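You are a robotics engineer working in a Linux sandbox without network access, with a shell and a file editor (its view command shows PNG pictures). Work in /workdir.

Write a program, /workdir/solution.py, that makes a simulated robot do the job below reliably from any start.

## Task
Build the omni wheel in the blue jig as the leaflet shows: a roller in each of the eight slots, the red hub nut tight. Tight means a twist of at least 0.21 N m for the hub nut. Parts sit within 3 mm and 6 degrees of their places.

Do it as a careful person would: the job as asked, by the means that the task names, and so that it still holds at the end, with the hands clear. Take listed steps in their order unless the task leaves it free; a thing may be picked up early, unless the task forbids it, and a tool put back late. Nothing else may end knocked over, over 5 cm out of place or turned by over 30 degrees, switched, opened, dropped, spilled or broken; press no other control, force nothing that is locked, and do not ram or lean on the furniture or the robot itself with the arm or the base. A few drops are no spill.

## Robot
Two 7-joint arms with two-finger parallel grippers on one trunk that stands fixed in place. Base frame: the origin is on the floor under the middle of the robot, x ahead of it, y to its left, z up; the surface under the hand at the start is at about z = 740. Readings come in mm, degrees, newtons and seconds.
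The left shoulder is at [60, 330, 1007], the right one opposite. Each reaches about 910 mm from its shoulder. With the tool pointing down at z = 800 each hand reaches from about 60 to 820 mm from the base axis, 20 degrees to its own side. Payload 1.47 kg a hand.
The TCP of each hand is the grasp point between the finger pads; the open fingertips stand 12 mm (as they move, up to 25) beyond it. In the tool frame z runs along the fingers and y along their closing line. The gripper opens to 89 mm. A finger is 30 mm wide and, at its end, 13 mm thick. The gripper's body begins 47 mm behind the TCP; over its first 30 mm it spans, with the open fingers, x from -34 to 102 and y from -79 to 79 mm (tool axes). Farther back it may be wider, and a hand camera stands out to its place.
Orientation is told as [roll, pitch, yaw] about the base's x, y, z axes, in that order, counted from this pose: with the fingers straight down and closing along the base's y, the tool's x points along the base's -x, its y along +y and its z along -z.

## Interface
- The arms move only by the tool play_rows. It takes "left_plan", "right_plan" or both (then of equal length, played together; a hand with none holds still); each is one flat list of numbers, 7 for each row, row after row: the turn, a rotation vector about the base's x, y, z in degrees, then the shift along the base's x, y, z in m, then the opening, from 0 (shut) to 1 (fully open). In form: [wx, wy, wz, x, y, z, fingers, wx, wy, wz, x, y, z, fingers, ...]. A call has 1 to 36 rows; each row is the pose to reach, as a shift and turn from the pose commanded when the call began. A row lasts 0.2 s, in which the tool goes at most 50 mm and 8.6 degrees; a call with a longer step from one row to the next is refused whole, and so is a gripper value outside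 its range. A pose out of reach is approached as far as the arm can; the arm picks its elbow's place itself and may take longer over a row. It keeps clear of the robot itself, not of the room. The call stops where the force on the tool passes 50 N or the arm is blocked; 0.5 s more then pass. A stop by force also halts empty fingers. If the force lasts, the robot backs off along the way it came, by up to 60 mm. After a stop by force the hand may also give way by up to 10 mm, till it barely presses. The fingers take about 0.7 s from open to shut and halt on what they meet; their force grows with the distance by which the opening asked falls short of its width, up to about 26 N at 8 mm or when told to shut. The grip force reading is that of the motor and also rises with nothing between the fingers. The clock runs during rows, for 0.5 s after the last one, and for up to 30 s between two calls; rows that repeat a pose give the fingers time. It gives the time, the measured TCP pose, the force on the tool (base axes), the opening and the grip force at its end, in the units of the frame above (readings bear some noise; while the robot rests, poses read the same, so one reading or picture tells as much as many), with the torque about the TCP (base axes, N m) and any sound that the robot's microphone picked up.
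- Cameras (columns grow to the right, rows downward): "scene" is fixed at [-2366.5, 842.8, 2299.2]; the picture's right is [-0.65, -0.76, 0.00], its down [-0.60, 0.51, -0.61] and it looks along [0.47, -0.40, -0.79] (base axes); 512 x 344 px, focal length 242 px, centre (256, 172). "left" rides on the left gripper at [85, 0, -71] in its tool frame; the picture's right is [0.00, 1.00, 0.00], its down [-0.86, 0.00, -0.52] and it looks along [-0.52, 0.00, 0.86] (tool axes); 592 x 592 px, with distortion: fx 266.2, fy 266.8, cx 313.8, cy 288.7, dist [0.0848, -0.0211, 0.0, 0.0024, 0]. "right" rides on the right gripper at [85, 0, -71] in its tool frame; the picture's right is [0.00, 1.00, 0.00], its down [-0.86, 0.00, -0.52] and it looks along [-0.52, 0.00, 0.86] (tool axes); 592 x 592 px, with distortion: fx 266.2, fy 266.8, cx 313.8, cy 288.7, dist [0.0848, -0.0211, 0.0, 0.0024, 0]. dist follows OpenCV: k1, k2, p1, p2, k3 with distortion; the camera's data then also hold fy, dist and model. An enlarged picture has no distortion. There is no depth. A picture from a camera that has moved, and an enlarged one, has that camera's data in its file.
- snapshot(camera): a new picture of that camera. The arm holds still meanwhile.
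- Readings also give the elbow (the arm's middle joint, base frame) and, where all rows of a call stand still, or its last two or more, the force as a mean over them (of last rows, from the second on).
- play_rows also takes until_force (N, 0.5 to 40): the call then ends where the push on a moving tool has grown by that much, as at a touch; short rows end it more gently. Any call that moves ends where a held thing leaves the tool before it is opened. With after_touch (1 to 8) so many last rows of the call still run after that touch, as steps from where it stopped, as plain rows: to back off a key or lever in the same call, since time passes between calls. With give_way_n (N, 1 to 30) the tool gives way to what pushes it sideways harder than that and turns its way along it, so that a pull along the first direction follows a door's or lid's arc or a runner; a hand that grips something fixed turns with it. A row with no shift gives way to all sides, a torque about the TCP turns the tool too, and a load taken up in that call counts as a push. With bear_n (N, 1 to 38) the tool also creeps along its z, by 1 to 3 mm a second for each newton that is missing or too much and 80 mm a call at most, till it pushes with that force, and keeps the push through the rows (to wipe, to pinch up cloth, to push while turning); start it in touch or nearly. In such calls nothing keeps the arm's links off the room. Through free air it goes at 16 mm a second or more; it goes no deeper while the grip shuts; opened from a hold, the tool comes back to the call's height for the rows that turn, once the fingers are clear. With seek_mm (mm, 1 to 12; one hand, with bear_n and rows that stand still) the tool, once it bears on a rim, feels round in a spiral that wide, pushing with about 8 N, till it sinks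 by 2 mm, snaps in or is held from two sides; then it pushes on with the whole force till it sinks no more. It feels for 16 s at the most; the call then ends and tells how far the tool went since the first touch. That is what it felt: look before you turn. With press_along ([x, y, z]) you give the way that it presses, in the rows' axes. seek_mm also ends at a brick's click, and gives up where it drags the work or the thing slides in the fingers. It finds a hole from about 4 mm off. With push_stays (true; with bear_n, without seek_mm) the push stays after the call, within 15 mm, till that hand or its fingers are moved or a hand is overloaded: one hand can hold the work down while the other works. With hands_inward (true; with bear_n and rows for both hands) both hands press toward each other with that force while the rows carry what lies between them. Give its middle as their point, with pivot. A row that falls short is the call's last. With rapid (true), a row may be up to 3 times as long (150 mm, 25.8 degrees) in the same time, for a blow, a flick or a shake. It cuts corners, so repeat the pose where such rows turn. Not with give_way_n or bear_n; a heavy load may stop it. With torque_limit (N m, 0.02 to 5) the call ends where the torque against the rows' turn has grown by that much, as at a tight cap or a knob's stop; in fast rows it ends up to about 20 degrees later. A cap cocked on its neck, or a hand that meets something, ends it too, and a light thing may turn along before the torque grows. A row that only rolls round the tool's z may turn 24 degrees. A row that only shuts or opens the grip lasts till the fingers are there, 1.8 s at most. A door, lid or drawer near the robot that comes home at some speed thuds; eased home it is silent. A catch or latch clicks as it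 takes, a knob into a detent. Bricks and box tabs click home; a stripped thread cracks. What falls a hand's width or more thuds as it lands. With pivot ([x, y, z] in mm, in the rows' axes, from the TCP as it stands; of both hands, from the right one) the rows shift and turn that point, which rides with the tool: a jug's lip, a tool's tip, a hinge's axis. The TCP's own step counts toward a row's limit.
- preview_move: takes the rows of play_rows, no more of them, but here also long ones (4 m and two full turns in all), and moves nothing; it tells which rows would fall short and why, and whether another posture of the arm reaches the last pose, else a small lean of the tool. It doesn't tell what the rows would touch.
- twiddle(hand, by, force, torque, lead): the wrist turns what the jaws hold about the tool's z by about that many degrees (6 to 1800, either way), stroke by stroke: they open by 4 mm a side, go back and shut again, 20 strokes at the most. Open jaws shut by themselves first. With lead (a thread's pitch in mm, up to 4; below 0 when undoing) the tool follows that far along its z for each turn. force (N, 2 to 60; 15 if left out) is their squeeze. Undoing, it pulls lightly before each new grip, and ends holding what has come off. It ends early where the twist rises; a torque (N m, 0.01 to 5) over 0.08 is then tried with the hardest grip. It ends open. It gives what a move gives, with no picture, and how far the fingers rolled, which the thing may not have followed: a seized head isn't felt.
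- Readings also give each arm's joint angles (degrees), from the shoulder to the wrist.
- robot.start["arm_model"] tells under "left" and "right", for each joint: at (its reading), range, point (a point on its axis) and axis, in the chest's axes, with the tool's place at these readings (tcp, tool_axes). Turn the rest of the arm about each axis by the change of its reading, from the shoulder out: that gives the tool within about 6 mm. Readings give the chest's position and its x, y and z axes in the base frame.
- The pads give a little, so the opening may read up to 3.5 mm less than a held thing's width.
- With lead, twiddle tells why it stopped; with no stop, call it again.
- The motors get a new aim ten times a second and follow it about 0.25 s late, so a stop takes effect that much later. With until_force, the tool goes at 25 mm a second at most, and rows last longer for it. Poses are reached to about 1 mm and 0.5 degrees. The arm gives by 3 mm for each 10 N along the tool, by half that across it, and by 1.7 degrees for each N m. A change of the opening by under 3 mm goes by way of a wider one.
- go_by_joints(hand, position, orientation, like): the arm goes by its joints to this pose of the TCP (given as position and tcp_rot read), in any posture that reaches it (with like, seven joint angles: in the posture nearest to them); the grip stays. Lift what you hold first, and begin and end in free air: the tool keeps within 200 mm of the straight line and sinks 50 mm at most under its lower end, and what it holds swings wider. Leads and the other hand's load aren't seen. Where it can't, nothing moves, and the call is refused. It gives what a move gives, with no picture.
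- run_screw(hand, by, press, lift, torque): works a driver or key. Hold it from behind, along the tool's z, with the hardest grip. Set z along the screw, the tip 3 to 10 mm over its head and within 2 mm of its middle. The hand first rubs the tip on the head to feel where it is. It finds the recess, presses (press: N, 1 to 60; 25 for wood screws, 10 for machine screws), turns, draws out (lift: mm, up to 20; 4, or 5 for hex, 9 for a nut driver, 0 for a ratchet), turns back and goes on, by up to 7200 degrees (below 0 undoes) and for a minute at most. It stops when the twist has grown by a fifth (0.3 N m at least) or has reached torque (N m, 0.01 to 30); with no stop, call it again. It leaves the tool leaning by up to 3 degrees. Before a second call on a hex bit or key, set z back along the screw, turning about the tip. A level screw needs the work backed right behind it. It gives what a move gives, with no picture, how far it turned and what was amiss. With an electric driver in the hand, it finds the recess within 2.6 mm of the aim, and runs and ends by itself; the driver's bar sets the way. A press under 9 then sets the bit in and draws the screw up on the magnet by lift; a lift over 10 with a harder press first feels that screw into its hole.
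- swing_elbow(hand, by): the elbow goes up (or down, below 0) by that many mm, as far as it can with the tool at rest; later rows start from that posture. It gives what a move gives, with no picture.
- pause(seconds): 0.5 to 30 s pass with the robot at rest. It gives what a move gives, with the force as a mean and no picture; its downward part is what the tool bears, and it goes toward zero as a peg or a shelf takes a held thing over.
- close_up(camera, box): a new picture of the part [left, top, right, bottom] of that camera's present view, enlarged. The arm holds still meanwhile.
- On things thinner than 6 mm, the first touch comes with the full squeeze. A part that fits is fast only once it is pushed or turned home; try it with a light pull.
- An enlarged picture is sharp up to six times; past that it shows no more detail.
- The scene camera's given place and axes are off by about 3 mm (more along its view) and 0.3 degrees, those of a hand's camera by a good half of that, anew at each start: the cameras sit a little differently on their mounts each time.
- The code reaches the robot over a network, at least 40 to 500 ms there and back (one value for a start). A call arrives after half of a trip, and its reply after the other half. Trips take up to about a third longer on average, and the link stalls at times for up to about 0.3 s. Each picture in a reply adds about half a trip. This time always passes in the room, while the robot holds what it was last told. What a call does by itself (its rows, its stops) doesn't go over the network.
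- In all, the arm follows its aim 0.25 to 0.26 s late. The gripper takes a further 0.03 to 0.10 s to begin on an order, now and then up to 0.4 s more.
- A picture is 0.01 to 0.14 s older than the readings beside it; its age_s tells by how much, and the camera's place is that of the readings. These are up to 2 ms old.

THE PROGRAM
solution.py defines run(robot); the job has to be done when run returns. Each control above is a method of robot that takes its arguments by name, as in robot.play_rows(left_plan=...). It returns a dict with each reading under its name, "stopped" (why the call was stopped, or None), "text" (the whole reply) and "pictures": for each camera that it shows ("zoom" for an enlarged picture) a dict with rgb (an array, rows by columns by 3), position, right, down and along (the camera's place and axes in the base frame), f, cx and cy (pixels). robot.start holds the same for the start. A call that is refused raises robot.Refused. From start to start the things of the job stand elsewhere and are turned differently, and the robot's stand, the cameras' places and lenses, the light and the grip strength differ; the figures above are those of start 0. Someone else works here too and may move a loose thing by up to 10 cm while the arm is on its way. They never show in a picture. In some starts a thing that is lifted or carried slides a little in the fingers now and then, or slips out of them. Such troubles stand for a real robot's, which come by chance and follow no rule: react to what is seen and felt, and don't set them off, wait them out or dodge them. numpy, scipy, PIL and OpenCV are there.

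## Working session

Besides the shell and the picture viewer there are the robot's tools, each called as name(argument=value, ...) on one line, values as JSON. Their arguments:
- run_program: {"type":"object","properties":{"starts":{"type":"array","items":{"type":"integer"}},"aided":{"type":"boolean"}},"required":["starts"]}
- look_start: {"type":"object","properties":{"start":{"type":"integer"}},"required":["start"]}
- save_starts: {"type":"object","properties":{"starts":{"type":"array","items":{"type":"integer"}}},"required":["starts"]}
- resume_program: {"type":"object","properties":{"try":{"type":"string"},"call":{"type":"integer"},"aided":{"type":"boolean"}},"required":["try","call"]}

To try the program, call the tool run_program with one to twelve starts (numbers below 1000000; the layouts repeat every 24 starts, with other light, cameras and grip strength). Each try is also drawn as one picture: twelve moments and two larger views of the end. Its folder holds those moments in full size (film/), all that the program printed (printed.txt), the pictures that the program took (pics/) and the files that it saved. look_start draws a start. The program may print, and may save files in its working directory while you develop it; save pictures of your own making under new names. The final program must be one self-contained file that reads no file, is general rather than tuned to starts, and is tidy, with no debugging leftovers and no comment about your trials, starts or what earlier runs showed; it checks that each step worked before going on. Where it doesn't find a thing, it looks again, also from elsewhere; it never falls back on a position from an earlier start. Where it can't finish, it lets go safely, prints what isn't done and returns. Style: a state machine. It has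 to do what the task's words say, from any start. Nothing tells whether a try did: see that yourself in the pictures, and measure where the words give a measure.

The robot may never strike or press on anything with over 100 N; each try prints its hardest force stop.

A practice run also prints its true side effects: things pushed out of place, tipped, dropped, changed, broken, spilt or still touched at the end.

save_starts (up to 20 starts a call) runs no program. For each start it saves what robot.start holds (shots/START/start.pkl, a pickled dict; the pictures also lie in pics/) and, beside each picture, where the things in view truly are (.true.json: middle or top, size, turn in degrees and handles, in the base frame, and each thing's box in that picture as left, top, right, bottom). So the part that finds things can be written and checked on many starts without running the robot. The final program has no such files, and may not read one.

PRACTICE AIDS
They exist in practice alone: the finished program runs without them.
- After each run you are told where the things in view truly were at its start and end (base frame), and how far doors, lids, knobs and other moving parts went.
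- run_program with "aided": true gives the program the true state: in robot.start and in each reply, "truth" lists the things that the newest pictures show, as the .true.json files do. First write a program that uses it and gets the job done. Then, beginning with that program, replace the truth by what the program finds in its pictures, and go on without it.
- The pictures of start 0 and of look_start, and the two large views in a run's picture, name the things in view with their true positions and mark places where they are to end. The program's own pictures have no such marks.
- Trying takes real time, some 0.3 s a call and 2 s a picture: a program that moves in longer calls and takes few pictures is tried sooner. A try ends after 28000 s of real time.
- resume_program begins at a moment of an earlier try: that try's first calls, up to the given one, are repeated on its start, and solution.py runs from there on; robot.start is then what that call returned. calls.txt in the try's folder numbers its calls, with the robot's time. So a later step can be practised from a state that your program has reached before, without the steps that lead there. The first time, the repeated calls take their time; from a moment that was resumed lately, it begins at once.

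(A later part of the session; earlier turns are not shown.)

```bash
cd /workdir; sed -n 1,400p solution.py
```

```text
"""Builds the omni wheel in its jig: lower plate, eight rollers, upper plate, hub nut.

Lengths are in mm and angles in degrees. A pose is [x, y, z, roll, pitch, yaw] in the base
frame. A hand's own frame equals the base frame when its fingers point straight down: the
camera then sits towards -x and the fingers close along y.
"""
import collections
import copy
import enum
import functools
import itertools
import typing

import cv2
import numpy as np
from scipy.ndimage import gaussian_filter1d, maximum_filter, maximum_filter1d, uniform_filter1d
from scipy.spatial.transform import Rotation

TABLE = 740.0

JIG_TOP, JIG_HALF, POCKET_HALF, BOARD_TOP, BOARD_HALF = 34.0, 19.0, 12.54, 8.0, 62.0
PLATE_R, SLOT_HALF, SLOT_ROOT = 49.85, 6.0, 26.85
AXLE_R, AXLE_DROP, NOTCH_HALF, NOTCH_END = 42.0, 2.0, 2.44, 11.3
FOOT, LOWER_TOP, STUD_TOP = 11.3, 23.0, 52.0
UPPER_TOP, HUB_TOP, HUB_R, HUB_BORE = 6.0, 16.0, 15.5, 8.3
NUT_TOP, NUT_R, NUT_BORE, COLLAR_TOP, COLLAR_R, COLLAR_BORE = 13.0, 15.4, 6.4, 3.0, 10.0, 7.15
TYRE_RING, TYRE_TUBE, DRUM_R, DRUM_HALF, PIN_R, PIN_HALF = 10.85, 3.0, 10.9, 5.0, 1.6, 10.5
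RACK_HALF, RACK_SIDE, RACK_BASE = 92.0, 26.0, 5.0
RAIL_IN, RAIL_OUT, RAIL_TOP, RACK_AXLE = 6.1, 11.8, 22.8, 21.0
RACK_PITCH, RACK_SEATS = 44.0, (-66.0, -22.0, 22.0, 66.0)
LEAFLET_HALF, LEAFLET_DEPTH, LEAFLET_TOP = 210.0, 193.0, 265.0


# ---------------------------------------------------------------- poses

def pose(x=0.0, y=0.0, z=0.0, roll=0.0, pitch=0.0, yaw=0.0):
    return np.array([x, y, z, roll, pitch, yaw], float)


def axes_of(p):
    """The rotation matrix of a pose."""
    a = np.radians(p[3:6])
    (cr, cp, cy), (sr, sp, sy) = np.cos(a), np.sin(a)
    return np.array([[cy * cp, cy * sp * sr - sy * cr, cy * sp * cr + sy * sr],
                     [sy * cp, sy * sp * sr + cy * cr, sy * sp * cr - cy * sr],
                     [-sp, cp * sr, cp * cr]])


def pose_of(position, axes):
    angles = [np.arctan2(axes[2, 1], axes[2, 2]), -np.arcsin(np.clip(axes[2, 0], -1, 1)),
              np.arctan2(axes[1, 0], axes[0, 0])]
    return np.r_[position, np.degrees(angles)]


def to_base(p, points):
    return np.asarray(points, float) @ axes_of(p).T + p[:3]


def to_local(p, points):
    return (np.asarray(points, float) - p[:3]) @ axes_of(p)


def compose(a, b):
    return pose_of(to_base(a, b[:3]), axes_of(a) @ axes_of(b))


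def inverse(p):
    return pose_of(to_local(p, np.zeros(3)), axes_of(p).T)


def raised(p, height):
    return p + pose(z=height)


def wrap(angle, period=360.0):
    return (angle + period / 2) % period - period / 2


def heading(angle):
    return np.array([np.cos(np.radians(angle)), np.sin(np.radians(angle)), 0.0])


def unit(vectors):
    return vectors / np.maximum(np.linalg.norm(vectors, axis=-1, keepdims=True), 1e-9)


def apart(a, b):
    """The distance of two places, seen from above."""
    return float(np.hypot(a[0] - b[0], a[1] - b[1]))


def tilt_of(p):
    return float(np.degrees(np.arccos(np.clip(axes_of(p)[2, 2], -1, 1))))


def turned(p, yaws):
    return [p + pose(yaw=yaw) for yaw in yaws]


def tipped_to(direction):
    """The least rotation that brings the vertical into a direction."""
    turn = np.cross([0, 0, 1], direction)
    return Rotation.from_rotvec(unit(turn) * np.arctan2(np.linalg.norm(turn), direction[2])).as_matrix()


def directions(most, step):
    """Directions that lie about a step apart, up to an angle from the vertical."""
    return [axes_of(pose(pitch=tilt, yaw=yaw))[:, 2] for tilt in np.arange(0.0, most + 1, step)
            for yaw in np.linspace(0, 360, 1 + int(360 * np.sin(np.radians(tilt)) / step), endpoint=False)]


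def lattice(*spans):
    return np.array(list(itertools.product(*spans)), float)


# ---------------------------------------------------------------- shapes of the parts

def line(a, b, step=1.5, margin=0.8):
    """Edge samples, as rows of point and tangent, along a straight edge."""
    a, b = np.array(a, float), np.array(b, float)
    length = np.linalg.norm(b - a)
    count = max(2, int((length - 2 * margin) / step) + 1)
    along = np.linspace(margin, length - margin, count)[:, None]
    return np.c_[a + along * unit(b - a), np.tile(unit(b - a), (count, 1))]


def arc(radius, z, count, start=0.0, end=360.0):
    t = np.radians(start + (np.arange(count) + 0.5) / count * (end - start))
    return np.c_[radius * np.cos(t), radius * np.sin(t), np.full(count, z),
                 -np.sin(t), np.cos(t), np.zeros(count)]


def repeated(edges, count):
    edges = np.vstack(edges)
    turns = [axes_of(pose(yaw=360.0 * k / count)).T for k in range(count)]
    return np.vstack([np.c_[edges[:, :3] @ t, edges[:, 3:] @ t] for t in turns])


def in_drum(points, radius, low, high):
    return ((np.hypot(points[..., 0], points[..., 1]) < radius - 0.3)
            & (points[..., 2] > low + 0.3) & (points[..., 2] < high - 0.3))


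def in_box(points, low, high):
    return np.all((points > np.add(low, 0.3)) & (points < np.subtract(high, 0.3)), axis=-1)


def in_spokes(points, low, high):
    radius = np.hypot(points[..., 0], points[..., 1])
    angle = wrap(np.arctan2(points[..., 1], points[..., 0]), np.pi / 4)
    in_slot = ((np.abs(radius * np.sin(angle)) < SLOT_HALF + 0.3)
               & (radius * np.cos(angle) > SLOT_ROOT - 0.3))
    return in_drum(points, PLATE_R, low, high) & ~in_slot


def spoke_edges(z, notched=False, step=2.5):
    mouth = np.sqrt(PLATE_R ** 2 - SLOT_HALF ** 2)
    gap = np.degrees(np.arcsin(SLOT_HALF / PLATE_R)) + 1
    edges = [arc(PLATE_R, z, int(25 / step), gap, 45 - gap),
             line([SLOT_ROOT, -SLOT_HALF, z], [SLOT_ROOT, SLOT_HALF, z], step)]
    near, far = AXLE_R - NOTCH_HALF, AXLE_R + NOTCH_HALF
    side = [(SLOT_ROOT, SLOT_HALF), (mouth, SLOT_HALF)]
    if notched:
        side[1:1] = [(near, SLOT_HALF), (near, NOTCH_END), (far, NOTCH_END), (far, SLOT_HALF)]
    for sign in (1, -1):
        edges += [line([a[0], sign * a[1], z], [b[0], sign * b[1], z], step, 1.0)
                  for a, b in zip(side, side[1:])]
    return repeated(edges, 8)


class Shape:
    """What a camera can see of a thing: its edges, and its body, which hides other edges.

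    The origin of an upright thing is the middle of its underside; top is the height of its main
    face. It looks the same after a turn by its period. The fingers meet it at grip_width, with
    their tips at grip_height; after a fall, at rim_width or face_width. It may rest on any of its
    rims, which are given by their radius and their place along its axis.
    """
    name = ""
    radius, top, height, period = 50.0, 0.0, 0.0, 360.0
    grip_width, grip_height, rim_width, face_width = 0.0, 0.0, 0.0, 0.0
    rims = ((0.0, 0.0),)

    def edges(self, eye):
        raise NotImplementedError

    def contains(self, points):
        raise NotImplementedError

    def axis(self, p):
        return axes_of(p)[:, 2]

    def bottom(self, p):
        """The height of its lowest point."""
        x, y, z = self.axis(p)
        return p[2] + min(along * z - radius * np.hypot(x, y) for radius, along in self.rims)

    def attitudes(self):
        """The ways in which it may lie after a fall, as rotation matrices."""
        return [tipped_to(up) @ axes_of(pose(yaw=yaw))
                for up in directions(45.0, 9.0) for yaw in np.arange(0.0, self.period, 5.0)]

    def body(self):
        across = np.linspace(-self.radius, self.radius, 20)
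        points = lattice(across, across, np.arange(-14.0, self.height, 2.0) + 1)
        return points[self.contains(points)]


class Jig(Shape):
    name = "jig"
    radius, top, height, period = 27.0, JIG_TOP, JIG_TOP, 90.0

    def edges(self, eye):
        return repeated([line([h, -h, JIG_TOP], [h, h, JIG_TOP], margin=2.0)
                         for h in (JIG_HALF, POCKET_HALF)], 4)

    def contains(self, points):
        return (in_box(points, [-JIG_HALF, -JIG_HALF, 0], [JIG_HALF, JIG_HALF, JIG_TOP])
                | in_box(points, [-BOARD_HALF, -BOARD_HALF, 0], [BOARD_HALF, BOARD_HALF, BOARD_TOP]))


class LowerPlate(Shape):
    name = "lower plate"
    radius, top, height, period = PLATE_R, LOWER_TOP, STUD_TOP, 45.0
    grip_width, grip_height = 16.0, LOWER_TOP + 3.0
    rims = ((PLATE_R, FOOT), (16.0, 0.0))

    def edges(self, eye):
        return np.vstack([spoke_edges(LOWER_TOP, notched=True), spoke_edges(FOOT, step=5.0)])

    def contains(self, points):
        return (in_spokes(points, FOOT, LOWER_TOP) | in_drum(points, 9.0, FOOT, LOWER_TOP + 15)
                | in_drum(points, 7.0, FOOT, STUD_TOP + 1) | in_drum(points, 12.0, 0, FOOT + 1))


class UpperPlate(Shape):
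    name = "upper plate"
    radius, top, height, period = PLATE_R, UPPER_TOP, HUB_TOP, 45.0
    grip_width, grip_height = 32.0, UPPER_TOP + 2.2
    rims = ((PLATE_R, 0.0),)

    def edges(self, eye):
        return np.vstack([spoke_edges(UPPER_TOP), spoke_edges(0.0, step=5.0),
                          arc(HUB_R, HUB_TOP, 40), arc(HUB_BORE, HUB_TOP, 32)])

    def contains(self, points):
        return in_spokes(points, 0, UPPER_TOP) | in_drum(points, HUB_R, 0, HUB_TOP)


class Nut(Shape):
    name = "hub nut"
    radius, top, height, period = NUT_R + 1, NUT_TOP, NUT_TOP, 30.0
    grip_width, grip_height, rim_width, face_width = 31.5, 2.8, 31.5, NUT_TOP
    rims = ((COLLAR_R, 0.0), (NUT_R + 0.4, COLLAR_TOP), (NUT_R + 0.4, NUT_TOP))

    def edges(self, eye):
        t = np.radians(np.arange(0, 360, 3.0))
        r = NUT_R + 0.55 * np.cos(12 * t)
        rim = np.c_[r * np.cos(t), r * np.sin(t), np.zeros(len(t))]
        rim = np.c_[rim, unit(np.roll(rim, -1, 0) - np.roll(rim, 1, 0))]
        x, y = (NUT_R + 0.3) * unit(eye[:2])
        sides = [line([-sign * y, sign * x, COLLAR_TOP], [-sign * y, sign * x, NUT_TOP]) for sign in (1, -1)]
        if eye[2] > NUT_TOP / 2:
            faces = [rim + pose(z=NUT_TOP), rim[::2] + pose(z=COLLAR_TOP), arc(NUT_BORE, NUT_TOP, 40)]
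        else:
            faces = [rim + pose(z=COLLAR_TOP), rim[::2] + pose(z=NUT_TOP), arc(COLLAR_BORE, 0.0, 40)]
        return np.vstack([*faces, *sides, arc(COLLAR_R, 0.0, 50)])

    def contains(self, points):
        bore = np.hypot(points[..., 0], points[..., 1]) < COLLAR_BORE + 0.3
        return (in_drum(points, NUT_R - 0.5, COLLAR_TOP, NUT_TOP) | in_drum(points, COLLAR_R, 0, NUT_TOP)) & ~bore

    def attitudes(self):
        return [tipped_to(up) @ axes_of(pose(roll=roll, yaw=yaw))
                for up in directions(90.0, 15.0) for roll in (0.0, 180.0) for yaw in (0.0, 15.0)]


class Roller(Shape):
    """The origin is its middle, and the axle runs along y."""
    name = "roller"
    radius = height = TYRE_RING + TYRE_TUBE
    period = 180.0
    grip_width, rim_width, face_width = 2 * DRUM_HALF, 2 * radius, 2 * DRUM_HALF
    rims = ((radius, 0.0), (13.0, 2.1), (13.0, -2.1), (PIN_R, PIN_HALF), (PIN_R, -PIN_HALF))

    def axis(self, p):
        return axes_of(p)[:, 1]

    def edges(self, eye):
        t = np.radians(np.arange(0, 360, 6.0))
        out = np.c_[np.cos(t), np.zeros(len(t)), np.sin(t)]
        along = np.c_[-np.sin(t), np.zeros(len(t)), np.cos(t)]
        edges = [self.tyre_outline(eye)]
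        for sign in (1, -1):
            edges.append(np.c_[out * DRUM_R + [0, sign * (TYRE_TUBE - 0.05), 0], along])
            edges.append(np.c_[out * (DRUM_R - 0.6) + [0, sign * DRUM_HALF, 0], along][::2])
        return np.vstack(edges)

    @staticmethod
    def tyre_outline(eye):
        """Where sight lines graze the tyre, found as the extreme of its tube's spheres."""
        sight = unit(np.asarray(eye, float))
        u = unit(np.cross(sight, [0.01, 1, 0.02]))
        t = np.radians(np.arange(0, 360, 4.0))[:, None]
        normal = np.cos(t) * u + np.sin(t) * np.cross(sight, u)
        tangent = np.cross(sight, normal)
        points = np.zeros_like(normal)
        for _ in range(3):
            grazing = np.cross(tangent, unit(eye - points))
            grazing *= np.sign(np.sum(grazing * normal, axis=1, keepdims=True))
            points = TYRE_RING * unit(grazing * [1, 0, 1]) + TYRE_TUBE * unit(grazing)
        return np.c_[points, tangent][np.hypot(points[:, 0], points[:, 2]) > DRUM_R + 0.5]

    def contains(self, points):
        radius, side = np.hypot(points[..., 0], points[..., 2]), np.abs(points[..., 1])
        return ((np.hypot(radius - TYRE_RING, side) < TYRE_TUBE - 0.3)
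                | ((radius < DRUM_R - 0.7) & (side < DRUM_HALF - 0.3))
                | ((radius < PIN_R - 0.3) & (side < PIN_HALF)))

    def attitudes(self):
        return [axes_of(roller_along(np.zeros(3), axle)) for axle in directions(90.0, 10.0)]


class Rack(Shape):
    """The rails run along x."""
    name = "rack"
    radius, top, height, period = RACK_HALF, RAIL_TOP, RAIL_TOP, 180.0

    def edges(self, eye):
        ends = [-RACK_HALF] + [s + d for s in RACK_SEATS for d in (-2.6, 2.6)] + [RACK_HALF]
        edges = [line([-RACK_HALF, RACK_SIDE, RACK_BASE], [RACK_HALF, RACK_SIDE, RACK_BASE], 4.0),
                 line([RACK_HALF, -RACK_SIDE, RACK_BASE], [RACK_HALF, RACK_SIDE, RACK_BASE], 2.0),
                 line([-RACK_HALF, RACK_SIDE, 0], [RACK_HALF, RACK_SIDE, 0], 8.0)]
        edges += [line([x, RAIL_IN, RAIL_TOP], [x, RAIL_OUT, RAIL_TOP]) for x in ends]
        edges += [line([a, y, RAIL_TOP], [b, y, RAIL_TOP], 3.0)
                  for a, b in zip(ends[::2], ends[1::2]) for y in (RAIL_IN, RAIL_OUT)]
        return repeated(edges, 2)

    def contains(self, points):
        folded = np.abs(points) * [1, 1, 0] + points * [0, 0, 1]
        notch = (np.abs(wrap(points[..., 0] - RACK_SEATS[0], RACK_PITCH)) < 2.9) & (points[..., 2] > RACK_AXLE - 2)
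        return (in_box(folded, [-1, -1, 0], [RACK_HALF, RACK_SIDE, RACK_BASE])
                | (in_box(folded, [-1, RAIL_IN, 0], [RACK_HALF, RAIL_OUT, RAIL_TOP]) & ~notch))


def finger_length(width):
    """How far the fingertips stand beyond the TCP; the fingers swing on 55 mm links."""
    return np.sqrt(55.0 ** 2 - ((width - 18.0) / 2) ** 2) - 29.7


class Fingers(Shape):
    """A hand as far as it stands in its own camera's way."""

    def __init__(self, width):
        self.width = width

    def contains(self, points):
        folded = np.abs(points) * [0, 1, 0] + points * [1, 0, 1]
        inner, tip = self.width / 2 - 0.5, -finger_length(self.width) - 1.5
        return (in_box(folded, [-17, inner, tip], [17, inner + 16, 50])
                | in_box(folded, [-17, inner, tip + 36], [17, inner + 36, 70])
                | in_box(folded, [-36, -1, 44], [36, 56, 90]))


@functools.cache
def finger_points(width):
    """Points that fill both fingers at an opening, in the hand's frame."""
    tip, across = -finger_length(width), np.linspace(-15, 15, 11)
    one = np.vstack([lattice(across, width / 2 + np.linspace(0, 13, 5), tip + np.arange(0, 40, 6)),
                     lattice(across[::2], width / 2 + np.array([22, 29, 36]), [tip + 36])])
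    return np.vstack([one, one * [1, -1, 1]])


BODY_POINTS = np.vstack([lattice(np.linspace(-34, 34, 5), np.linspace(-53, 53, 7), [47]),
                         lattice([-34, 34], [-53, 53], [120, 200]), lattice([-8, 8], [-89, -70, 70, 89], [44, 92]),
                         lattice([58], [-17, 17], [80, 125]), lattice([-55, -75, -95], [-15, 15], [64]),
                         lattice([-113], [-15, 15], [88])])

JIG, LOWER, UPPER, NUT, ROLLER, RACK = Jig(), LowerPlate(), UpperPlate(), Nut(), Roller(), Rack()


def roller_along(middle, axle):
    """The pose of a roller whose axle runs in a direction; its roll is the axle's slope."""
    x, y, z = axle if axle[2] >= 0 else -axle
    return pose(*middle[:3], roll=np.degrees(np.arctan2(z, np.hypot(x, y))), yaw=np.degrees(np.arctan2(-x, y)))


def rack_seat(rack, index):
    return compose(rack, pose(x=RACK_SEATS[index], z=RACK_AXLE))


def wheel_seat(lower, slot):
    """The pose of a roller that rests in a slot; its x points away from the hub."""
    return compose(lower, pose(*(AXLE_R * heading(45.0 * slot))[:2], LOWER_TOP - AXLE_DROP, yaw=45.0 * slot))


# ---------------------------------------------------------------- measuring in pictures

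class View:
```

run_program(starts=[97,98,99,100,101,102,103,104,105,106,107,108])

```text
start 97: the program ran to its end; ended at 641 s after 232 calls; force stops 0; side effects: none; picture: runs/036_start97/film.png
truly, at the start (base frame, mm): lower spoke plate middle [592.0, 6.0, 766.0], turned -51.0 degrees; upper spoke plate middle [632.0, 226.0, 748.0], turned 103.0 degrees; wheel roller middle [586.0, -275.0, 761.0], turned -17.0 degrees; wheel roller middle [573.0, -317.0, 761.0], turned -17.0 degrees; wheel roller middle [560.0, -359.0, 761.0], turned -17.0 degrees; wheel roller middle [547.0, -401.0, 761.0], turned -17.0 degrees; wheel roller middle [709.0, -280.0, 761.0], turned -11.0 degrees; wheel roller middle [700.0, -323.0, 761.0], turned -11.0 degrees; wheel roller middle [692.0, -366.0, 761.0], turned -11.0 degrees; wheel roller middle [683.0, -410.0, 761.0], turned -11.0 degrees; hub nut middle [740.0, 43.0, 746.0], turned 1.0 degrees; roller rack middle [566.0, -339.0, 751.0], turned -107.0 degrees
truly, at the end (base frame, mm): lower spoke plate middle [680.0, -100.0, 789.0], turned -92.0 degrees; upper spoke plate middle [680.0, -100.0, 794.0], turned 88.0 degrees; wheel roller middle [679.0, -142.0, 783.0], turned -1.0 degrees; wheel roller middle [651.0, -70.0, 783.0], turned 43.0 degrees; wheel roller middle [638.0, -100.0, 783.0], turned -91.0 degrees; wheel roller middle [682.0, -59.0, 783.0], turned -2.0 degrees; wheel roller middle [650.0, -129.0, 783.0], turned -46.0 degrees; wheel roller middle [709.0, -131.0, 783.0], turned 44.0 degrees; wheel roller middle [722.0, -101.0, 783.0], turned -92.0 degrees; hub nut middle [680.0, -100.0, 808.0], turned 123.0 degrees; roller rack middle [568.0, -339.0, 751.0], turned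 -107.0 degrees
TAKE_LOWER: the lower plate is not where it was
The wheel is built and its nut is tight.

start 98: the program ran to its end; ended at 610 s after 201 calls; force stops 0; side effects: none; picture: runs/036_start98/film.png
truly, at the start (base frame, mm): lower spoke plate middle [568.0, 221.0, 766.0], turned 165.0 degrees; upper spoke plate middle [551.0, 35.0, 748.0], turned -123.0 degrees; wheel roller middle [570.0, -145.0, 761.0], turned 9.0 degrees; wheel roller middle [577.0, -189.0, 761.0], turned 9.0 degrees; wheel roller middle [585.0, -232.0, 761.0], turned 9.0 degrees; wheel roller middle [592.0, -276.0, 761.0], turned 9.0 degrees; wheel roller middle [713.0, -113.0, 761.0], turned 14.0 degrees; wheel roller middle [724.0, -155.0, 761.0], turned 14.0 degrees; wheel roller middle [734.0, -198.0, 761.0], turned 14.0 degrees; wheel roller middle [745.0, -241.0, 761.0], turned 14.0 degrees; hub nut middle [742.0, 308.0, 746.0], turned 101.0 degrees; roller rack middle [581.0, -211.0, 751.0], turned -81.0 degrees
truly, at the end (base frame, mm): lower spoke plate middle [680.0, 0.0, 789.0], turned 178.0 degrees; upper spoke plate middle [680.0, 0.0, 794.0], turned -137.0 degrees; wheel roller middle [651.0, 30.0, 783.0], turned 43.0 degrees; wheel roller middle [649.0, -29.0, 783.0], turned -46.0 degrees; wheel roller middle [681.0, 42.0, 783.0], turned -1.0 degrees; wheel roller middle [710.0, 29.0, 783.0], turned -46.0 degrees; wheel roller middle [679.0, -42.0, 783.0], turned -2.0 degrees; wheel roller middle [638.0, 1.0, 783.0], turned 88.0 degrees; wheel roller middle [709.0, -31.0, 783.0], turned 43.0 degrees; wheel roller middle [722.0, -1.0, 783.0], turned 89.0 degrees; hub nut middle [680.0, 0.0, 808.0], turned 58.0 degrees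; ball dish middle [770.0, 920.0, 749.0], turned -90.0 degrees
The wheel is built and its nut is tight.

start 99: the program ran to its end; ended at 580 s after 209 calls; force stops 0; side effects: none; picture: runs/036_start99/film.png
truly, at the start (base frame, mm): lower spoke plate middle [638.0, -67.0, 766.0], turned 85.0 degrees; upper spoke plate middle [802.0, -72.0, 748.0], turned -116.0 degrees; wheel roller middle [606.0, -271.0, 761.0], turned -16.0 degrees; wheel roller middle [594.0, -314.0, 761.0], turned -16.0 degrees; wheel roller middle [582.0, -356.0, 761.0], turned -16.0 degrees; wheel roller middle [569.0, -398.0, 761.0], turned -16.0 degrees; wheel roller middle [747.0, -355.0, 761.0], turned 3.0 degrees; wheel roller middle [749.0, -399.0, 761.0], turned 3.0 degrees; wheel roller middle [751.0, -443.0, 761.0], turned 3.0 degrees; wheel roller middle [753.0, -487.0, 761.0], turned 3.0 degrees; orange ball middle [699.0, 121.0, 765.0], turned 136.0 degrees; ball dish middle [699.0, 121.0, 749.0], turned -128.0 degrees
truly, at the end (base frame, mm): lower spoke plate middle [680.0, -150.0, 789.0], turned 88.0 degrees; upper spoke plate middle [680.0, -151.0, 794.0], turned -137.0 degrees; wheel roller middle [681.0, -109.0, 783.0], turned -2.0 degrees; wheel roller middle [678.0, -192.0, 783.0], turned -2.0 degrees; wheel roller middle [649.0, -179.0, 783.0], turned -47.0 degrees; wheel roller middle [708.0, -181.0, 783.0], turned 43.0 degrees; wheel roller middle [651.0, -120.0, 783.0], turned 43.0 degrees; wheel roller middle [638.0, -149.0, 783.0], turned -92.0 degrees; hub nut middle [680.0, -150.0, 808.0], turned -32.0 degrees; roller rack middle [588.0, -334.0, 751.0], turned -106.0 degrees; roller rack middle [749.0, -421.0,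 751.0], turned -88.0 degrees
The wheel is built and its nut is tight.

start 100: the program ran to its end; ended at 539 s after 198 calls; force stops 0; side effects: none; picture: runs/036_start100/film.png
truly, at the start (base frame, mm): lower spoke plate middle [552.0, -59.0, 766.0], turned 93.0 degrees; upper spoke plate middle [617.0, 130.0, 748.0], turned 41.0 degrees; wheel roller middle [651.0, -170.0, 761.0], turned 0.0 degrees; wheel roller middle [651.0, -214.0, 761.0], turned 0.0 degrees; wheel roller middle [650.0, -258.0, 761.0], turned 0.0 degrees; wheel roller middle [650.0, -302.0, 761.0], turned 0.0 degrees; wheel roller middle [744.0, -98.0, 761.0], turned -4.0 degrees; wheel roller middle [741.0, -142.0, 761.0], turned -4.0 degrees; wheel roller middle [738.0, -186.0, 761.0], turned -4.0 degrees; wheel roller middle [735.0, -230.0, 761.0], turned -4.0 degrees; hub nut middle [706.0, 431.0, 746.0], turned -114.0 degrees
truly, at the end (base frame, mm): lower spoke plate middle [680.0, 0.0, 789.0], turned 88.0 degrees; upper spoke plate middle [680.0, 0.0, 794.0], turned 44.0 degrees; wheel roller middle [650.0, -29.0, 783.0], turned -46.0 degrees; wheel roller middle [709.0, -30.0, 783.0], turned 43.0 degrees; wheel roller middle [722.0, -1.0, 783.0], turned -91.0 degrees; wheel roller middle [638.0, 1.0, 783.0], turned -91.0 degrees; wheel roller middle [679.0, -42.0, 783.0], turned -2.0 degrees; wheel roller middle [651.0, 30.0, 783.0], turned 43.0 degrees; wheel roller middle [681.0, 42.0, 783.0], turned -1.0 degrees; hub nut middle [680.0, 0.0, 808.0], turned -155.0 degrees; ball dish middle [770.0, 920.0, 749.0], turned -90.0 degrees
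The wheel is built and its nut is tight.

start 101: the program ran to its end; ended at 676 s after 252 calls; force stops 0; side effects: none; picture: runs/036_start101/film.png
truly, at the start (base frame, mm): lower spoke plate middle [579.0, 19.0, 766.0], turned 142.0 degrees; upper spoke plate middle [618.0, 206.0, 748.0], turned 14.0 degrees; wheel roller middle [533.0, -133.0, 761.0], turned -2.0 degrees; wheel roller middle [532.0, -177.0, 761.0], turned -2.0 degrees; wheel roller middle [531.0, -221.0, 761.0], turned -2.0 degrees; wheel roller middle [529.0, -265.0, 761.0], turned -2.0 degrees; wheel roller middle [721.0, -238.0, 761.0], turned -29.0 degrees; wheel roller middle [700.0, -277.0, 761.0], turned -29.0 degrees; wheel roller middle [679.0, -316.0, 761.0], turned -29.0 degrees; wheel roller middle [658.0, -354.0, 761.0], turned -29.0 degrees; hub nut middle [613.0, 327.0, 746.0], turned 61.0 degrees; roller rack middle [531.0, -200.0, 751.0], turned -92.0 degrees; roller rack middle [689.0, -297.0, 751.0], turned -119.0 degrees
truly, at the end (base frame, mm): lower spoke plate middle [680.0, -50.0, 789.0], turned 178.0 degrees; upper spoke plate middle [680.0, -50.0, 794.0], turned -3.0 degrees; wheel roller middle [679.0, -92.0, 783.0], turned -2.0 degrees; wheel roller middle [651.0, -20.0, 783.0], turned 42.0 degrees; wheel roller middle [709.0, -81.0, 783.0], turned 43.0 degrees; wheel roller middle [649.0, -79.0, 783.0], turned -48.0 degrees; wheel roller middle [638.0, -49.0, 783.0], turned -92.0 degrees; wheel roller middle [722.0, -51.0, 783.0], turned -93.0 degrees; wheel roller middle [711.0, -22.0, 783.0], turned -47.0 degrees; hub nut middle [680.0, -50.0, 808.0], turned 17.0 degrees; ball dish middle [770.0, 870.0, 749.0], turned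 -90.0 degrees
SET_ROLLER: the right arm did not get through: stopped in row 12 (right hand): the held thing left the tool; the commanded pose is now the measured one
The wheel is built and its nut is tight.

start 102: the program ran to its end; ended at 582 s after 215 calls; force stops 0; side effects: none; picture: runs/036_start102/film.png
truly, at the start (base frame, mm): lower spoke plate middle [604.0, -56.0, 766.0], turned 177.0 degrees; upper spoke plate middle [651.0, 181.0, 748.0], turned -162.0 degrees; wheel roller middle [642.0, -243.0, 761.0], turned -4.0 degrees; wheel roller middle [639.0, -287.0, 761.0], turned -4.0 degrees; wheel roller middle [636.0, -330.0, 761.0], turned -4.0 degrees; wheel roller middle [633.0, -374.0, 761.0], turned -4.0 degrees; wheel roller middle [727.0, -149.0, 761.0], turned 24.0 degrees; wheel roller middle [745.0, -189.0, 761.0], turned 24.0 degrees; wheel roller middle [763.0, -229.0, 761.0], turned 24.0 degrees; wheel roller middle [781.0, -269.0, 761.0], turned 24.0 degrees; hub nut middle [804.0, 24.0, 746.0], turned 49.0 degrees; roller rack middle [638.0, -309.0, 751.0], turned -94.0 degrees; roller rack middle [754.0, -209.0, 751.0], turned -66.0 degrees; ball dish middle [714.0, 339.0, 749.0], turned -65.0 degrees
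truly, at the end (base frame, mm): lower spoke plate middle [680.0, -50.0, 789.0], turned 178.0 degrees; upper spoke plate middle [680.0, -50.0, 794.0], turned 178.0 degrees; wheel roller middle [679.0, -92.0, 783.0], turned -2.0 degrees; wheel roller middle [650.0, -79.0, 783.0], turned -47.0 degrees; wheel roller middle [638.0, -49.0, 783.0], turned 88.0 degrees; wheel roller middle [709.0, -81.0, 783.0], turned 42.0 degrees; wheel roller middle [651.0, -20.0, 783.0], turned 43.0 degrees; wheel roller middle [682.0, -9.0, 783.0], turned -2.0 degrees; hub nut middle [680.0, -50.0, 808.0], turned 27.0 degrees
The wheel is built and its nut is tight.

start 103: the program ran to its end; ended at 618 s after 212 calls; force stops 0; side effects: none; picture: runs/036_start103/film.png
truly, at the start (base frame, mm): lower spoke plate middle [590.0, -54.0, 766.0], turned -44.0 degrees; upper spoke plate middle [593.0, 113.0, 748.0], turned -143.0 degrees; wheel roller middle [551.0, -260.0, 761.0], turned 4.0 degrees; wheel roller middle [554.0, -304.0, 761.0], turned 4.0 degrees; wheel roller middle [558.0, -348.0, 761.0], turned 4.0 degrees; wheel roller middle [561.0, -392.0, 761.0], turned 4.0 degrees; wheel roller middle [801.0, -192.0, 761.0], turned -24.0 degrees; wheel roller middle [783.0, -233.0, 761.0], turned -24.0 degrees; wheel roller middle [765.0, -273.0, 761.0], turned -24.0 degrees; wheel roller middle [748.0, -313.0, 761.0], turned -24.0 degrees; hub nut middle [722.0, 192.0, 746.0], turned -75.0 degrees; roller rack middle [556.0, -326.0, 751.0], turned -86.0 degrees
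truly, at the end (base frame, mm): lower spoke plate middle [680.0, -100.0, 789.0], turned -1.0 degrees; upper spoke plate middle [680.0, -100.0, 794.0], turned -136.0 degrees; wheel roller middle [681.0, -59.0, 783.0], turned -1.0 degrees; wheel roller middle [679.0, -142.0, 783.0], turned -1.0 degrees; wheel roller middle [651.0, -70.0, 783.0], turned 44.0 degrees; wheel roller middle [709.0, -131.0, 783.0], turned 43.0 degrees; wheel roller middle [638.0, -100.0, 783.0], turned -91.0 degrees; wheel roller middle [650.0, -130.0, 783.0], turned -46.0 degrees; hub nut middle [680.0, -100.0, 808.0], turned -112.0 degrees; ball dish middle [770.0, 820.0, 749.0], turned -90.0 degrees; roller rack middle [556.0, -326.0, 751.0], turned -86.0 degrees
The wheel is built and its nut is tight.

start 104: the program ran to its end; ended at 590 s after 207 calls; force stops 0; side effects: none; picture: runs/036_start104/film.png
truly, at the start (base frame, mm): lower spoke plate middle [594.0, 0.0, 766.0], turned -48.0 degrees; upper spoke plate middle [580.0, 192.0, 748.0], turned 3.0 degrees; wheel roller middle [645.0, -211.0, 761.0], turned -23.0 degrees; wheel roller middle [627.0, -251.0, 761.0], turned -23.0 degrees; wheel roller middle [610.0, -292.0, 761.0], turned -23.0 degrees; wheel roller middle [593.0, -332.0, 761.0], turned -23.0 degrees; wheel roller middle [754.0, -200.0, 761.0], turned 7.0 degrees; wheel roller middle [759.0, -244.0, 761.0], turned 7.0 degrees; wheel roller middle [764.0, -288.0, 761.0], turned 7.0 degrees; wheel roller middle [769.0, -332.0, 761.0], turned 7.0 degrees; hub nut middle [835.0, 277.0, 746.0], turned 65.0 degrees; roller rack middle [619.0, -272.0, 751.0], turned -113.0 degrees; roller rack middle [762.0, -266.0, 751.0],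 turned -83.0 degrees
truly, at the end (base frame, mm): lower spoke plate middle [680.0, -50.0, 789.0], turned -92.0 degrees; upper spoke plate middle [680.0, -50.0, 794.0], turned -2.0 degrees; wheel roller middle [650.0, -79.0, 783.0], turned -47.0 degrees; wheel roller middle [709.0, -81.0, 783.0], turned 43.0 degrees; wheel roller middle [682.0, -8.0, 783.0], turned -2.0 degrees; wheel roller middle [679.0, -92.0, 783.0], turned -2.0 degrees; wheel roller middle [651.0, -20.0, 783.0], turned 43.0 degrees; wheel roller middle [638.0, -49.0, 783.0], turned 88.0 degrees; hub nut middle [680.0, -50.0, 808.0], turned 24.0 degrees; ball dish middle [770.0, 870.0, 749.0], turned -90.0 degrees
The wheel is built and its nut is tight.

start 105: the program ran to its end; ended at 581 s after 204 calls; force stops 0; side effects: none; picture: runs/036_start105/film.png
truly, at the start (base frame, mm): lower spoke plate middle [764.0, 253.0, 766.0], turned 4.0 degrees; upper spoke plate middle [560.0, 98.0, 748.0], turned -49.0 degrees; wheel roller middle [583.0, -134.0, 761.0], turned 16.0 degrees; wheel roller middle [595.0, -176.0, 761.0], turned 16.0 degrees; wheel roller middle [607.0, -219.0, 761.0], turned 16.0 degrees; wheel roller middle [619.0, -261.0, 761.0], turned 16.0 degrees; wheel roller middle [797.0, -86.0, 761.0], turned -30.0 degrees; wheel roller middle [775.0, -124.0, 761.0], turned -30.0 degrees; wheel roller middle [753.0, -162.0, 761.0], turned -30.0 degrees; wheel roller middle [731.0, -201.0, 761.0], turned -30.0 degrees; hub nut middle [706.0, 151.0, 746.0], turned -154.0 degrees; orange ball middle [693.0, 402.0, 765.0], turned 179.0 degrees; roller rack middle [601.0, -198.0, 751.0], turned -74.0 degrees; ball dish middle [693.0, 402.0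, 749.0], turned -86.0 degrees
truly, at the end (base frame, mm): lower spoke plate middle [680.0, 50.0, 789.0], turned -1.0 degrees; upper spoke plate middle [680.0, 50.0, 794.0], turned -45.0 degrees; wheel roller middle [680.0, 8.0, 783.0], turned -1.0 degrees; wheel roller middle [638.0, 51.0, 783.0], turned 89.0 degrees; wheel roller middle [651.0, 80.0, 783.0], turned 44.0 degrees; wheel roller middle [680.0, 92.0, 783.0], turned -1.0 degrees; wheel roller middle [709.0, 20.0, 783.0], turned -136.0 degrees; wheel roller middle [710.0, 79.0, 783.0], turned -45.0 degrees; wheel roller middle [650.0, 21.0, 783.0], turned -46.0 degrees; wheel roller middle [722.0, 50.0, 783.0], turned -91.0 degrees; hub nut middle [680.0, 50.0, 808.0], turned -136.0 degrees; orange ball middle [693.0, 402.0, 765.0], turned 179.0 degrees; ball dish middle [693.0, 402.0, 749.0], turned -86.0 degrees
The wheel is built and its nut is tight.

start 106: the program ran to its end; ended at 588 s after 211 calls; force stops 0; side effects: none; picture: runs/036_start106/film.png
truly, at the start (base frame, mm): lower spoke plate middle [562.0, -58.0, 766.0], turned 156.0 degrees; upper spoke plate middle [716.0, -6.0, 748.0], turned 72.0 degrees; wheel roller middle [639.0, -289.0, 761.0], turned -26.0 degrees; wheel roller middle [620.0, -329.0, 761.0], turned -26.0 degrees; wheel roller middle [601.0, -368.0, 761.0], turned -26.0 degrees; wheel roller middle [582.0, -408.0, 761.0], turned -26.0 degrees; wheel roller middle [797.0, -339.0, 761.0], turned -28.0 degrees; wheel roller middle [776.0, -377.0, 761.0], turned -28.0 degrees; wheel roller middle [755.0, -416.0, 761.0], turned -28.0 degrees; wheel roller middle [734.0, -455.0, 761.0], turned -28.0 degrees; hub nut middle [738.0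, 124.0, 746.0], turned -120.0 degrees; roller rack middle [610.0, -349.0, 751.0], turned -116.0 degrees
truly, at the end (base frame, mm): lower spoke plate middle [680.0, -150.0, 789.0], turned 178.0 degrees; upper spoke plate middle [680.0, -150.0, 794.0], turned 43.0 degrees; wheel roller middle [650.0, -179.0, 783.0], turned -46.0 degrees; wheel roller middle [679.0, -192.0, 783.0], turned -2.0 degrees; wheel roller middle [681.0, -108.0, 783.0], turned -2.0 degrees; wheel roller middle [709.0, -180.0, 783.0], turned 43.0 degrees; wheel roller middle [651.0, -119.0, 783.0], turned 44.0 degrees; wheel roller middle [638.0, -149.0, 783.0], turned -92.0 degrees; hub nut middle [680.0, -150.0, 808.0], turned -154.0 degrees; ball dish middle [770.0, 770.0, 749.0], turned -90.0 degrees; roller rack middle [610.0, -349.0, 751.0], turned -115.0 degrees
The wheel is built and its nut is tight.

start 107: the program ran to its end; ended at 565 s after 196 calls; force stops 0; side effects: none; picture: runs/036_start107/film.png
truly, at the start (base frame, mm): lower spoke plate middle [591.0, 125.0, 766.0], turned -125.0 degrees; upper spoke plate middle [777.0, 9.0, 748.0], turned -18.0 degrees; wheel roller middle [553.0, -208.0, 761.0], turned 1.0 degrees; wheel roller middle [554.0, -252.0, 761.0], turned 1.0 degrees; wheel roller middle [554.0, -296.0, 761.0], turned 1.0 degrees; wheel roller middle [555.0, -340.0, 761.0], turned 1.0 degrees; wheel roller middle [704.0, -251.0, 761.0], turned -18.0 degrees; wheel roller middle [691.0, -293.0, 761.0], turned -18.0 degrees; wheel roller middle [677.0, -335.0, 761.0], turned -18.0 degrees; wheel roller middle [664.0, -377.0, 761.0], turned -18.0 degrees; hub nut middle [570.0, -127.0, 746.0], turned -173.0 degrees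; roller rack middle [554.0, -274.0, 751.0], turned -89.0 degrees; roller rack middle [684.0, -314.0, 751.0], turned -108.0 degrees
truly, at the end (base frame, mm): lower spoke plate middle [680.0, -150.0, 789.0], turned 178.0 degrees; upper spoke plate middle [680.0, -151.0, 794.0], turned -2.0 degrees; wheel roller middle [681.0, -108.0, 783.0], turned -2.0 degrees; wheel roller middle [678.0, -192.0, 783.0], turned -2.0 degrees; wheel roller middle [708.0, -181.0, 783.0], turned 43.0 degrees; wheel roller middle [651.0, -120.0, 783.0], turned 43.0 degrees; wheel roller middle [650.0, -179.0, 783.0], turned -47.0 degrees; wheel roller middle [638.0, -150.0, 783.0], turned -91.0 degrees; hub nut middle [680.0, -150.0, 808.0], turned 156.0 degrees; ball dish middle [770.0, 770.0, 749.0], turned -90.0 degrees
The wheel is built and its nut is tight.

start 108: the program ran to its end; ended at 558 s after 191 calls; force stops 0; side effects: none; picture: runs/036_start108/film.png
truly, at the start (base frame, mm): lower spoke plate middle [583.0, 310.0, 766.0], turned 20.0 degrees; upper spoke plate middle [562.0, 106.0, 748.0], turned -92.0 degrees; wheel roller middle [541.0, -61.0, 761.0], turned 27.0 degrees; wheel roller middle [561.0, -101.0, 761.0], turned 27.0 degrees; wheel roller middle [580.0, -140.0, 761.0], turned 27.0 degrees; wheel roller middle [600.0, -179.0, 761.0], turned 27.0 degrees; wheel roller middle [770.0, -193.0, 761.0], turned -15.0 degrees; wheel roller middle [758.0, -235.0, 761.0], turned -15.0 degrees; wheel roller middle [747.0, -277.0, 761.0], turned -15.0 degrees; wheel roller middle [735.0, -320.0, 761.0], turned -15.0 degrees; hub nut middle [723.0, 434.0, 746.0], turned 57.0 degrees; roller rack middle [571.0, -121.0,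 751.0], turned -63.0 degrees
truly, at the end (base frame, mm): lower spoke plate middle [680.0, 0.0, 789.0], turned -2.0 degrees; upper spoke plate middle [680.0, 0.0, 794.0], turned -92.0 degrees; wheel roller middle [651.0, 30.0, 783.0], turned 43.0 degrees; wheel roller middle [679.0, -42.0, 783.0], turned -2.0 degrees; wheel roller middle [638.0, 2.0, 783.0], turned 89.0 degrees; wheel roller middle [709.0, -30.0, 783.0], turned 43.0 degrees; wheel roller middle [722.0, -2.0, 783.0], turned -92.0 degrees; wheel roller middle [711.0, 28.0, 783.0], turned -47.0 degrees; wheel roller middle [649.0, -28.0, 783.0], turned -47.0 degrees; wheel roller middle [681.0, 42.0, 783.0], turned -2.0 degrees; hub nut middle [680.0, 0.0, 808.0], turned 2.0 degrees; ball dish middle [770.0, 920.0, 749.0], turned -90.0 degrees
The wheel is built and its nut is tight.
```

```bash
cd /workdir; ls runs/036_start101 runs/036_start101/film; ls runs/036_start101/pics | grep png | tail -25; cat dev/mont.py; for s in 97 101; do echo == $s; cat runs/036_start$s/printed.txt; done; tail -45 runs/036_start101/calls.txt | cut -c1-160
```

```text
runs/036_start101:
calls.txt
film
film.png
pics
printed.txt
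solution.py

runs/036_start101/film:
00_0s.png
01_33s.png
02_64s.png
03_93s.png
04_120s.png
05_152s.png
06_191s.png
07_239s.png
08_313s.png
09_399s.png
10_516s.png
11_676s.png
180_zoom.png
183_zoom.png
188_zoom.png
197_right.png
198_zoom.png
201_zoom.png
207_zoom.png
213_zoom.png
215_zoom.png
221_zoom.png
227_zoom.png
229_zoom.png
232_zoom.png
239_zoom.png
244_zoom.png
247_zoom.png
252_zoom.png
258_left.png
259_zoom.png
263_zoom.png
269_zoom.png
274_zoom.png
279_zoom.png
284_zoom.png
289_zoom.png
import sys
from PIL import Image
import numpy as np
def mont(files,out,cols=3,rot=False,size=None):
    ims=[Image.open(f).convert('RGB') for f in files]
    if rot: ims=[i.rotate(180) for i in ims]
    if size: ims=[i.resize((size,int(size*i.height/i.width)),Image.LANCZOS) for i in ims]
    w=max(i.width for i in ims);h=max(i.height for i in ims)
    rows=(len(ims)+cols-1)//cols
    M=Image.new('RGB',(w*min(cols,len(ims)),h*rows))
    for k,i in enumerate(ims): M.paste(i,(k%cols*w,k//cols*h))
    M.save(out)
if __name__=='__main__':
    import argparse
    a=argparse.ArgumentParser();a.add_argument('f',nargs='+');a.add_argument('-c',type=int,default=3);a.add_argument('-r',action='store_true');a.add_argument('-s',type=int);a.add_argument('-o',default='/tmp/m.png')
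    a=a.parse_args();mont(a.f,a.o,a.c,a.r,a.s)
== 97
TAKE_LOWER: the lower plate is not where it was
The wheel is built and its nut is tight.
== 101
SET_ROLLER: the right arm did not get through: stopped in row 12 (right hand): the held thing left the tool; the commanded pose is now the measured one
The wheel is built and its nut is tight.
208 448.9 s play_rows
209 449.0 s close_up
210 451.2 s play_rows
211 453.7 s play_rows
212 455.1 s play_rows
213 456.6 s play_rows
214 457.1 s close_up
215 460.4 s play_rows
216 463.3 s play_rows
217 464.7 s play_rows
218 466.4 s play_rows
219 468.5 s play_rows
220 468.6 s snapshot
221 468.8 s close_up
222 474.7 s play_rows
223 481.3 s play_rows
224 481.4 s close_up
225 483.6 s play_rows
226 485.7 s play_rows
227 487.1 s play_rows
228 488.6 s play_rows
229 492.8 s play_rows
230 492.8 s close_up
231 494.6 s play_rows
232 496.5 s play_rows
233 515.5 s twiddle
234 515.9 s close_up
235 520.0 s play_rows
236 523.7 s play_rows
237 565.2 s twiddle
238 565.2 s close_up
239 569.0 s play_rows
240 572.6 s play_rows
241 613.9 s twiddle
242 614.0 s close_up
243 617.7 s play_rows
244 621.3 s play_rows
245 658.4 s twiddle
246 658.7 s close_up
247 661.0 s play_rows
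248 662.4 s play_rows
249 667.4 s play_rows
250 669.0 s play_rows
251 670.7 s play_rows
252 676.1 s play_rows
```

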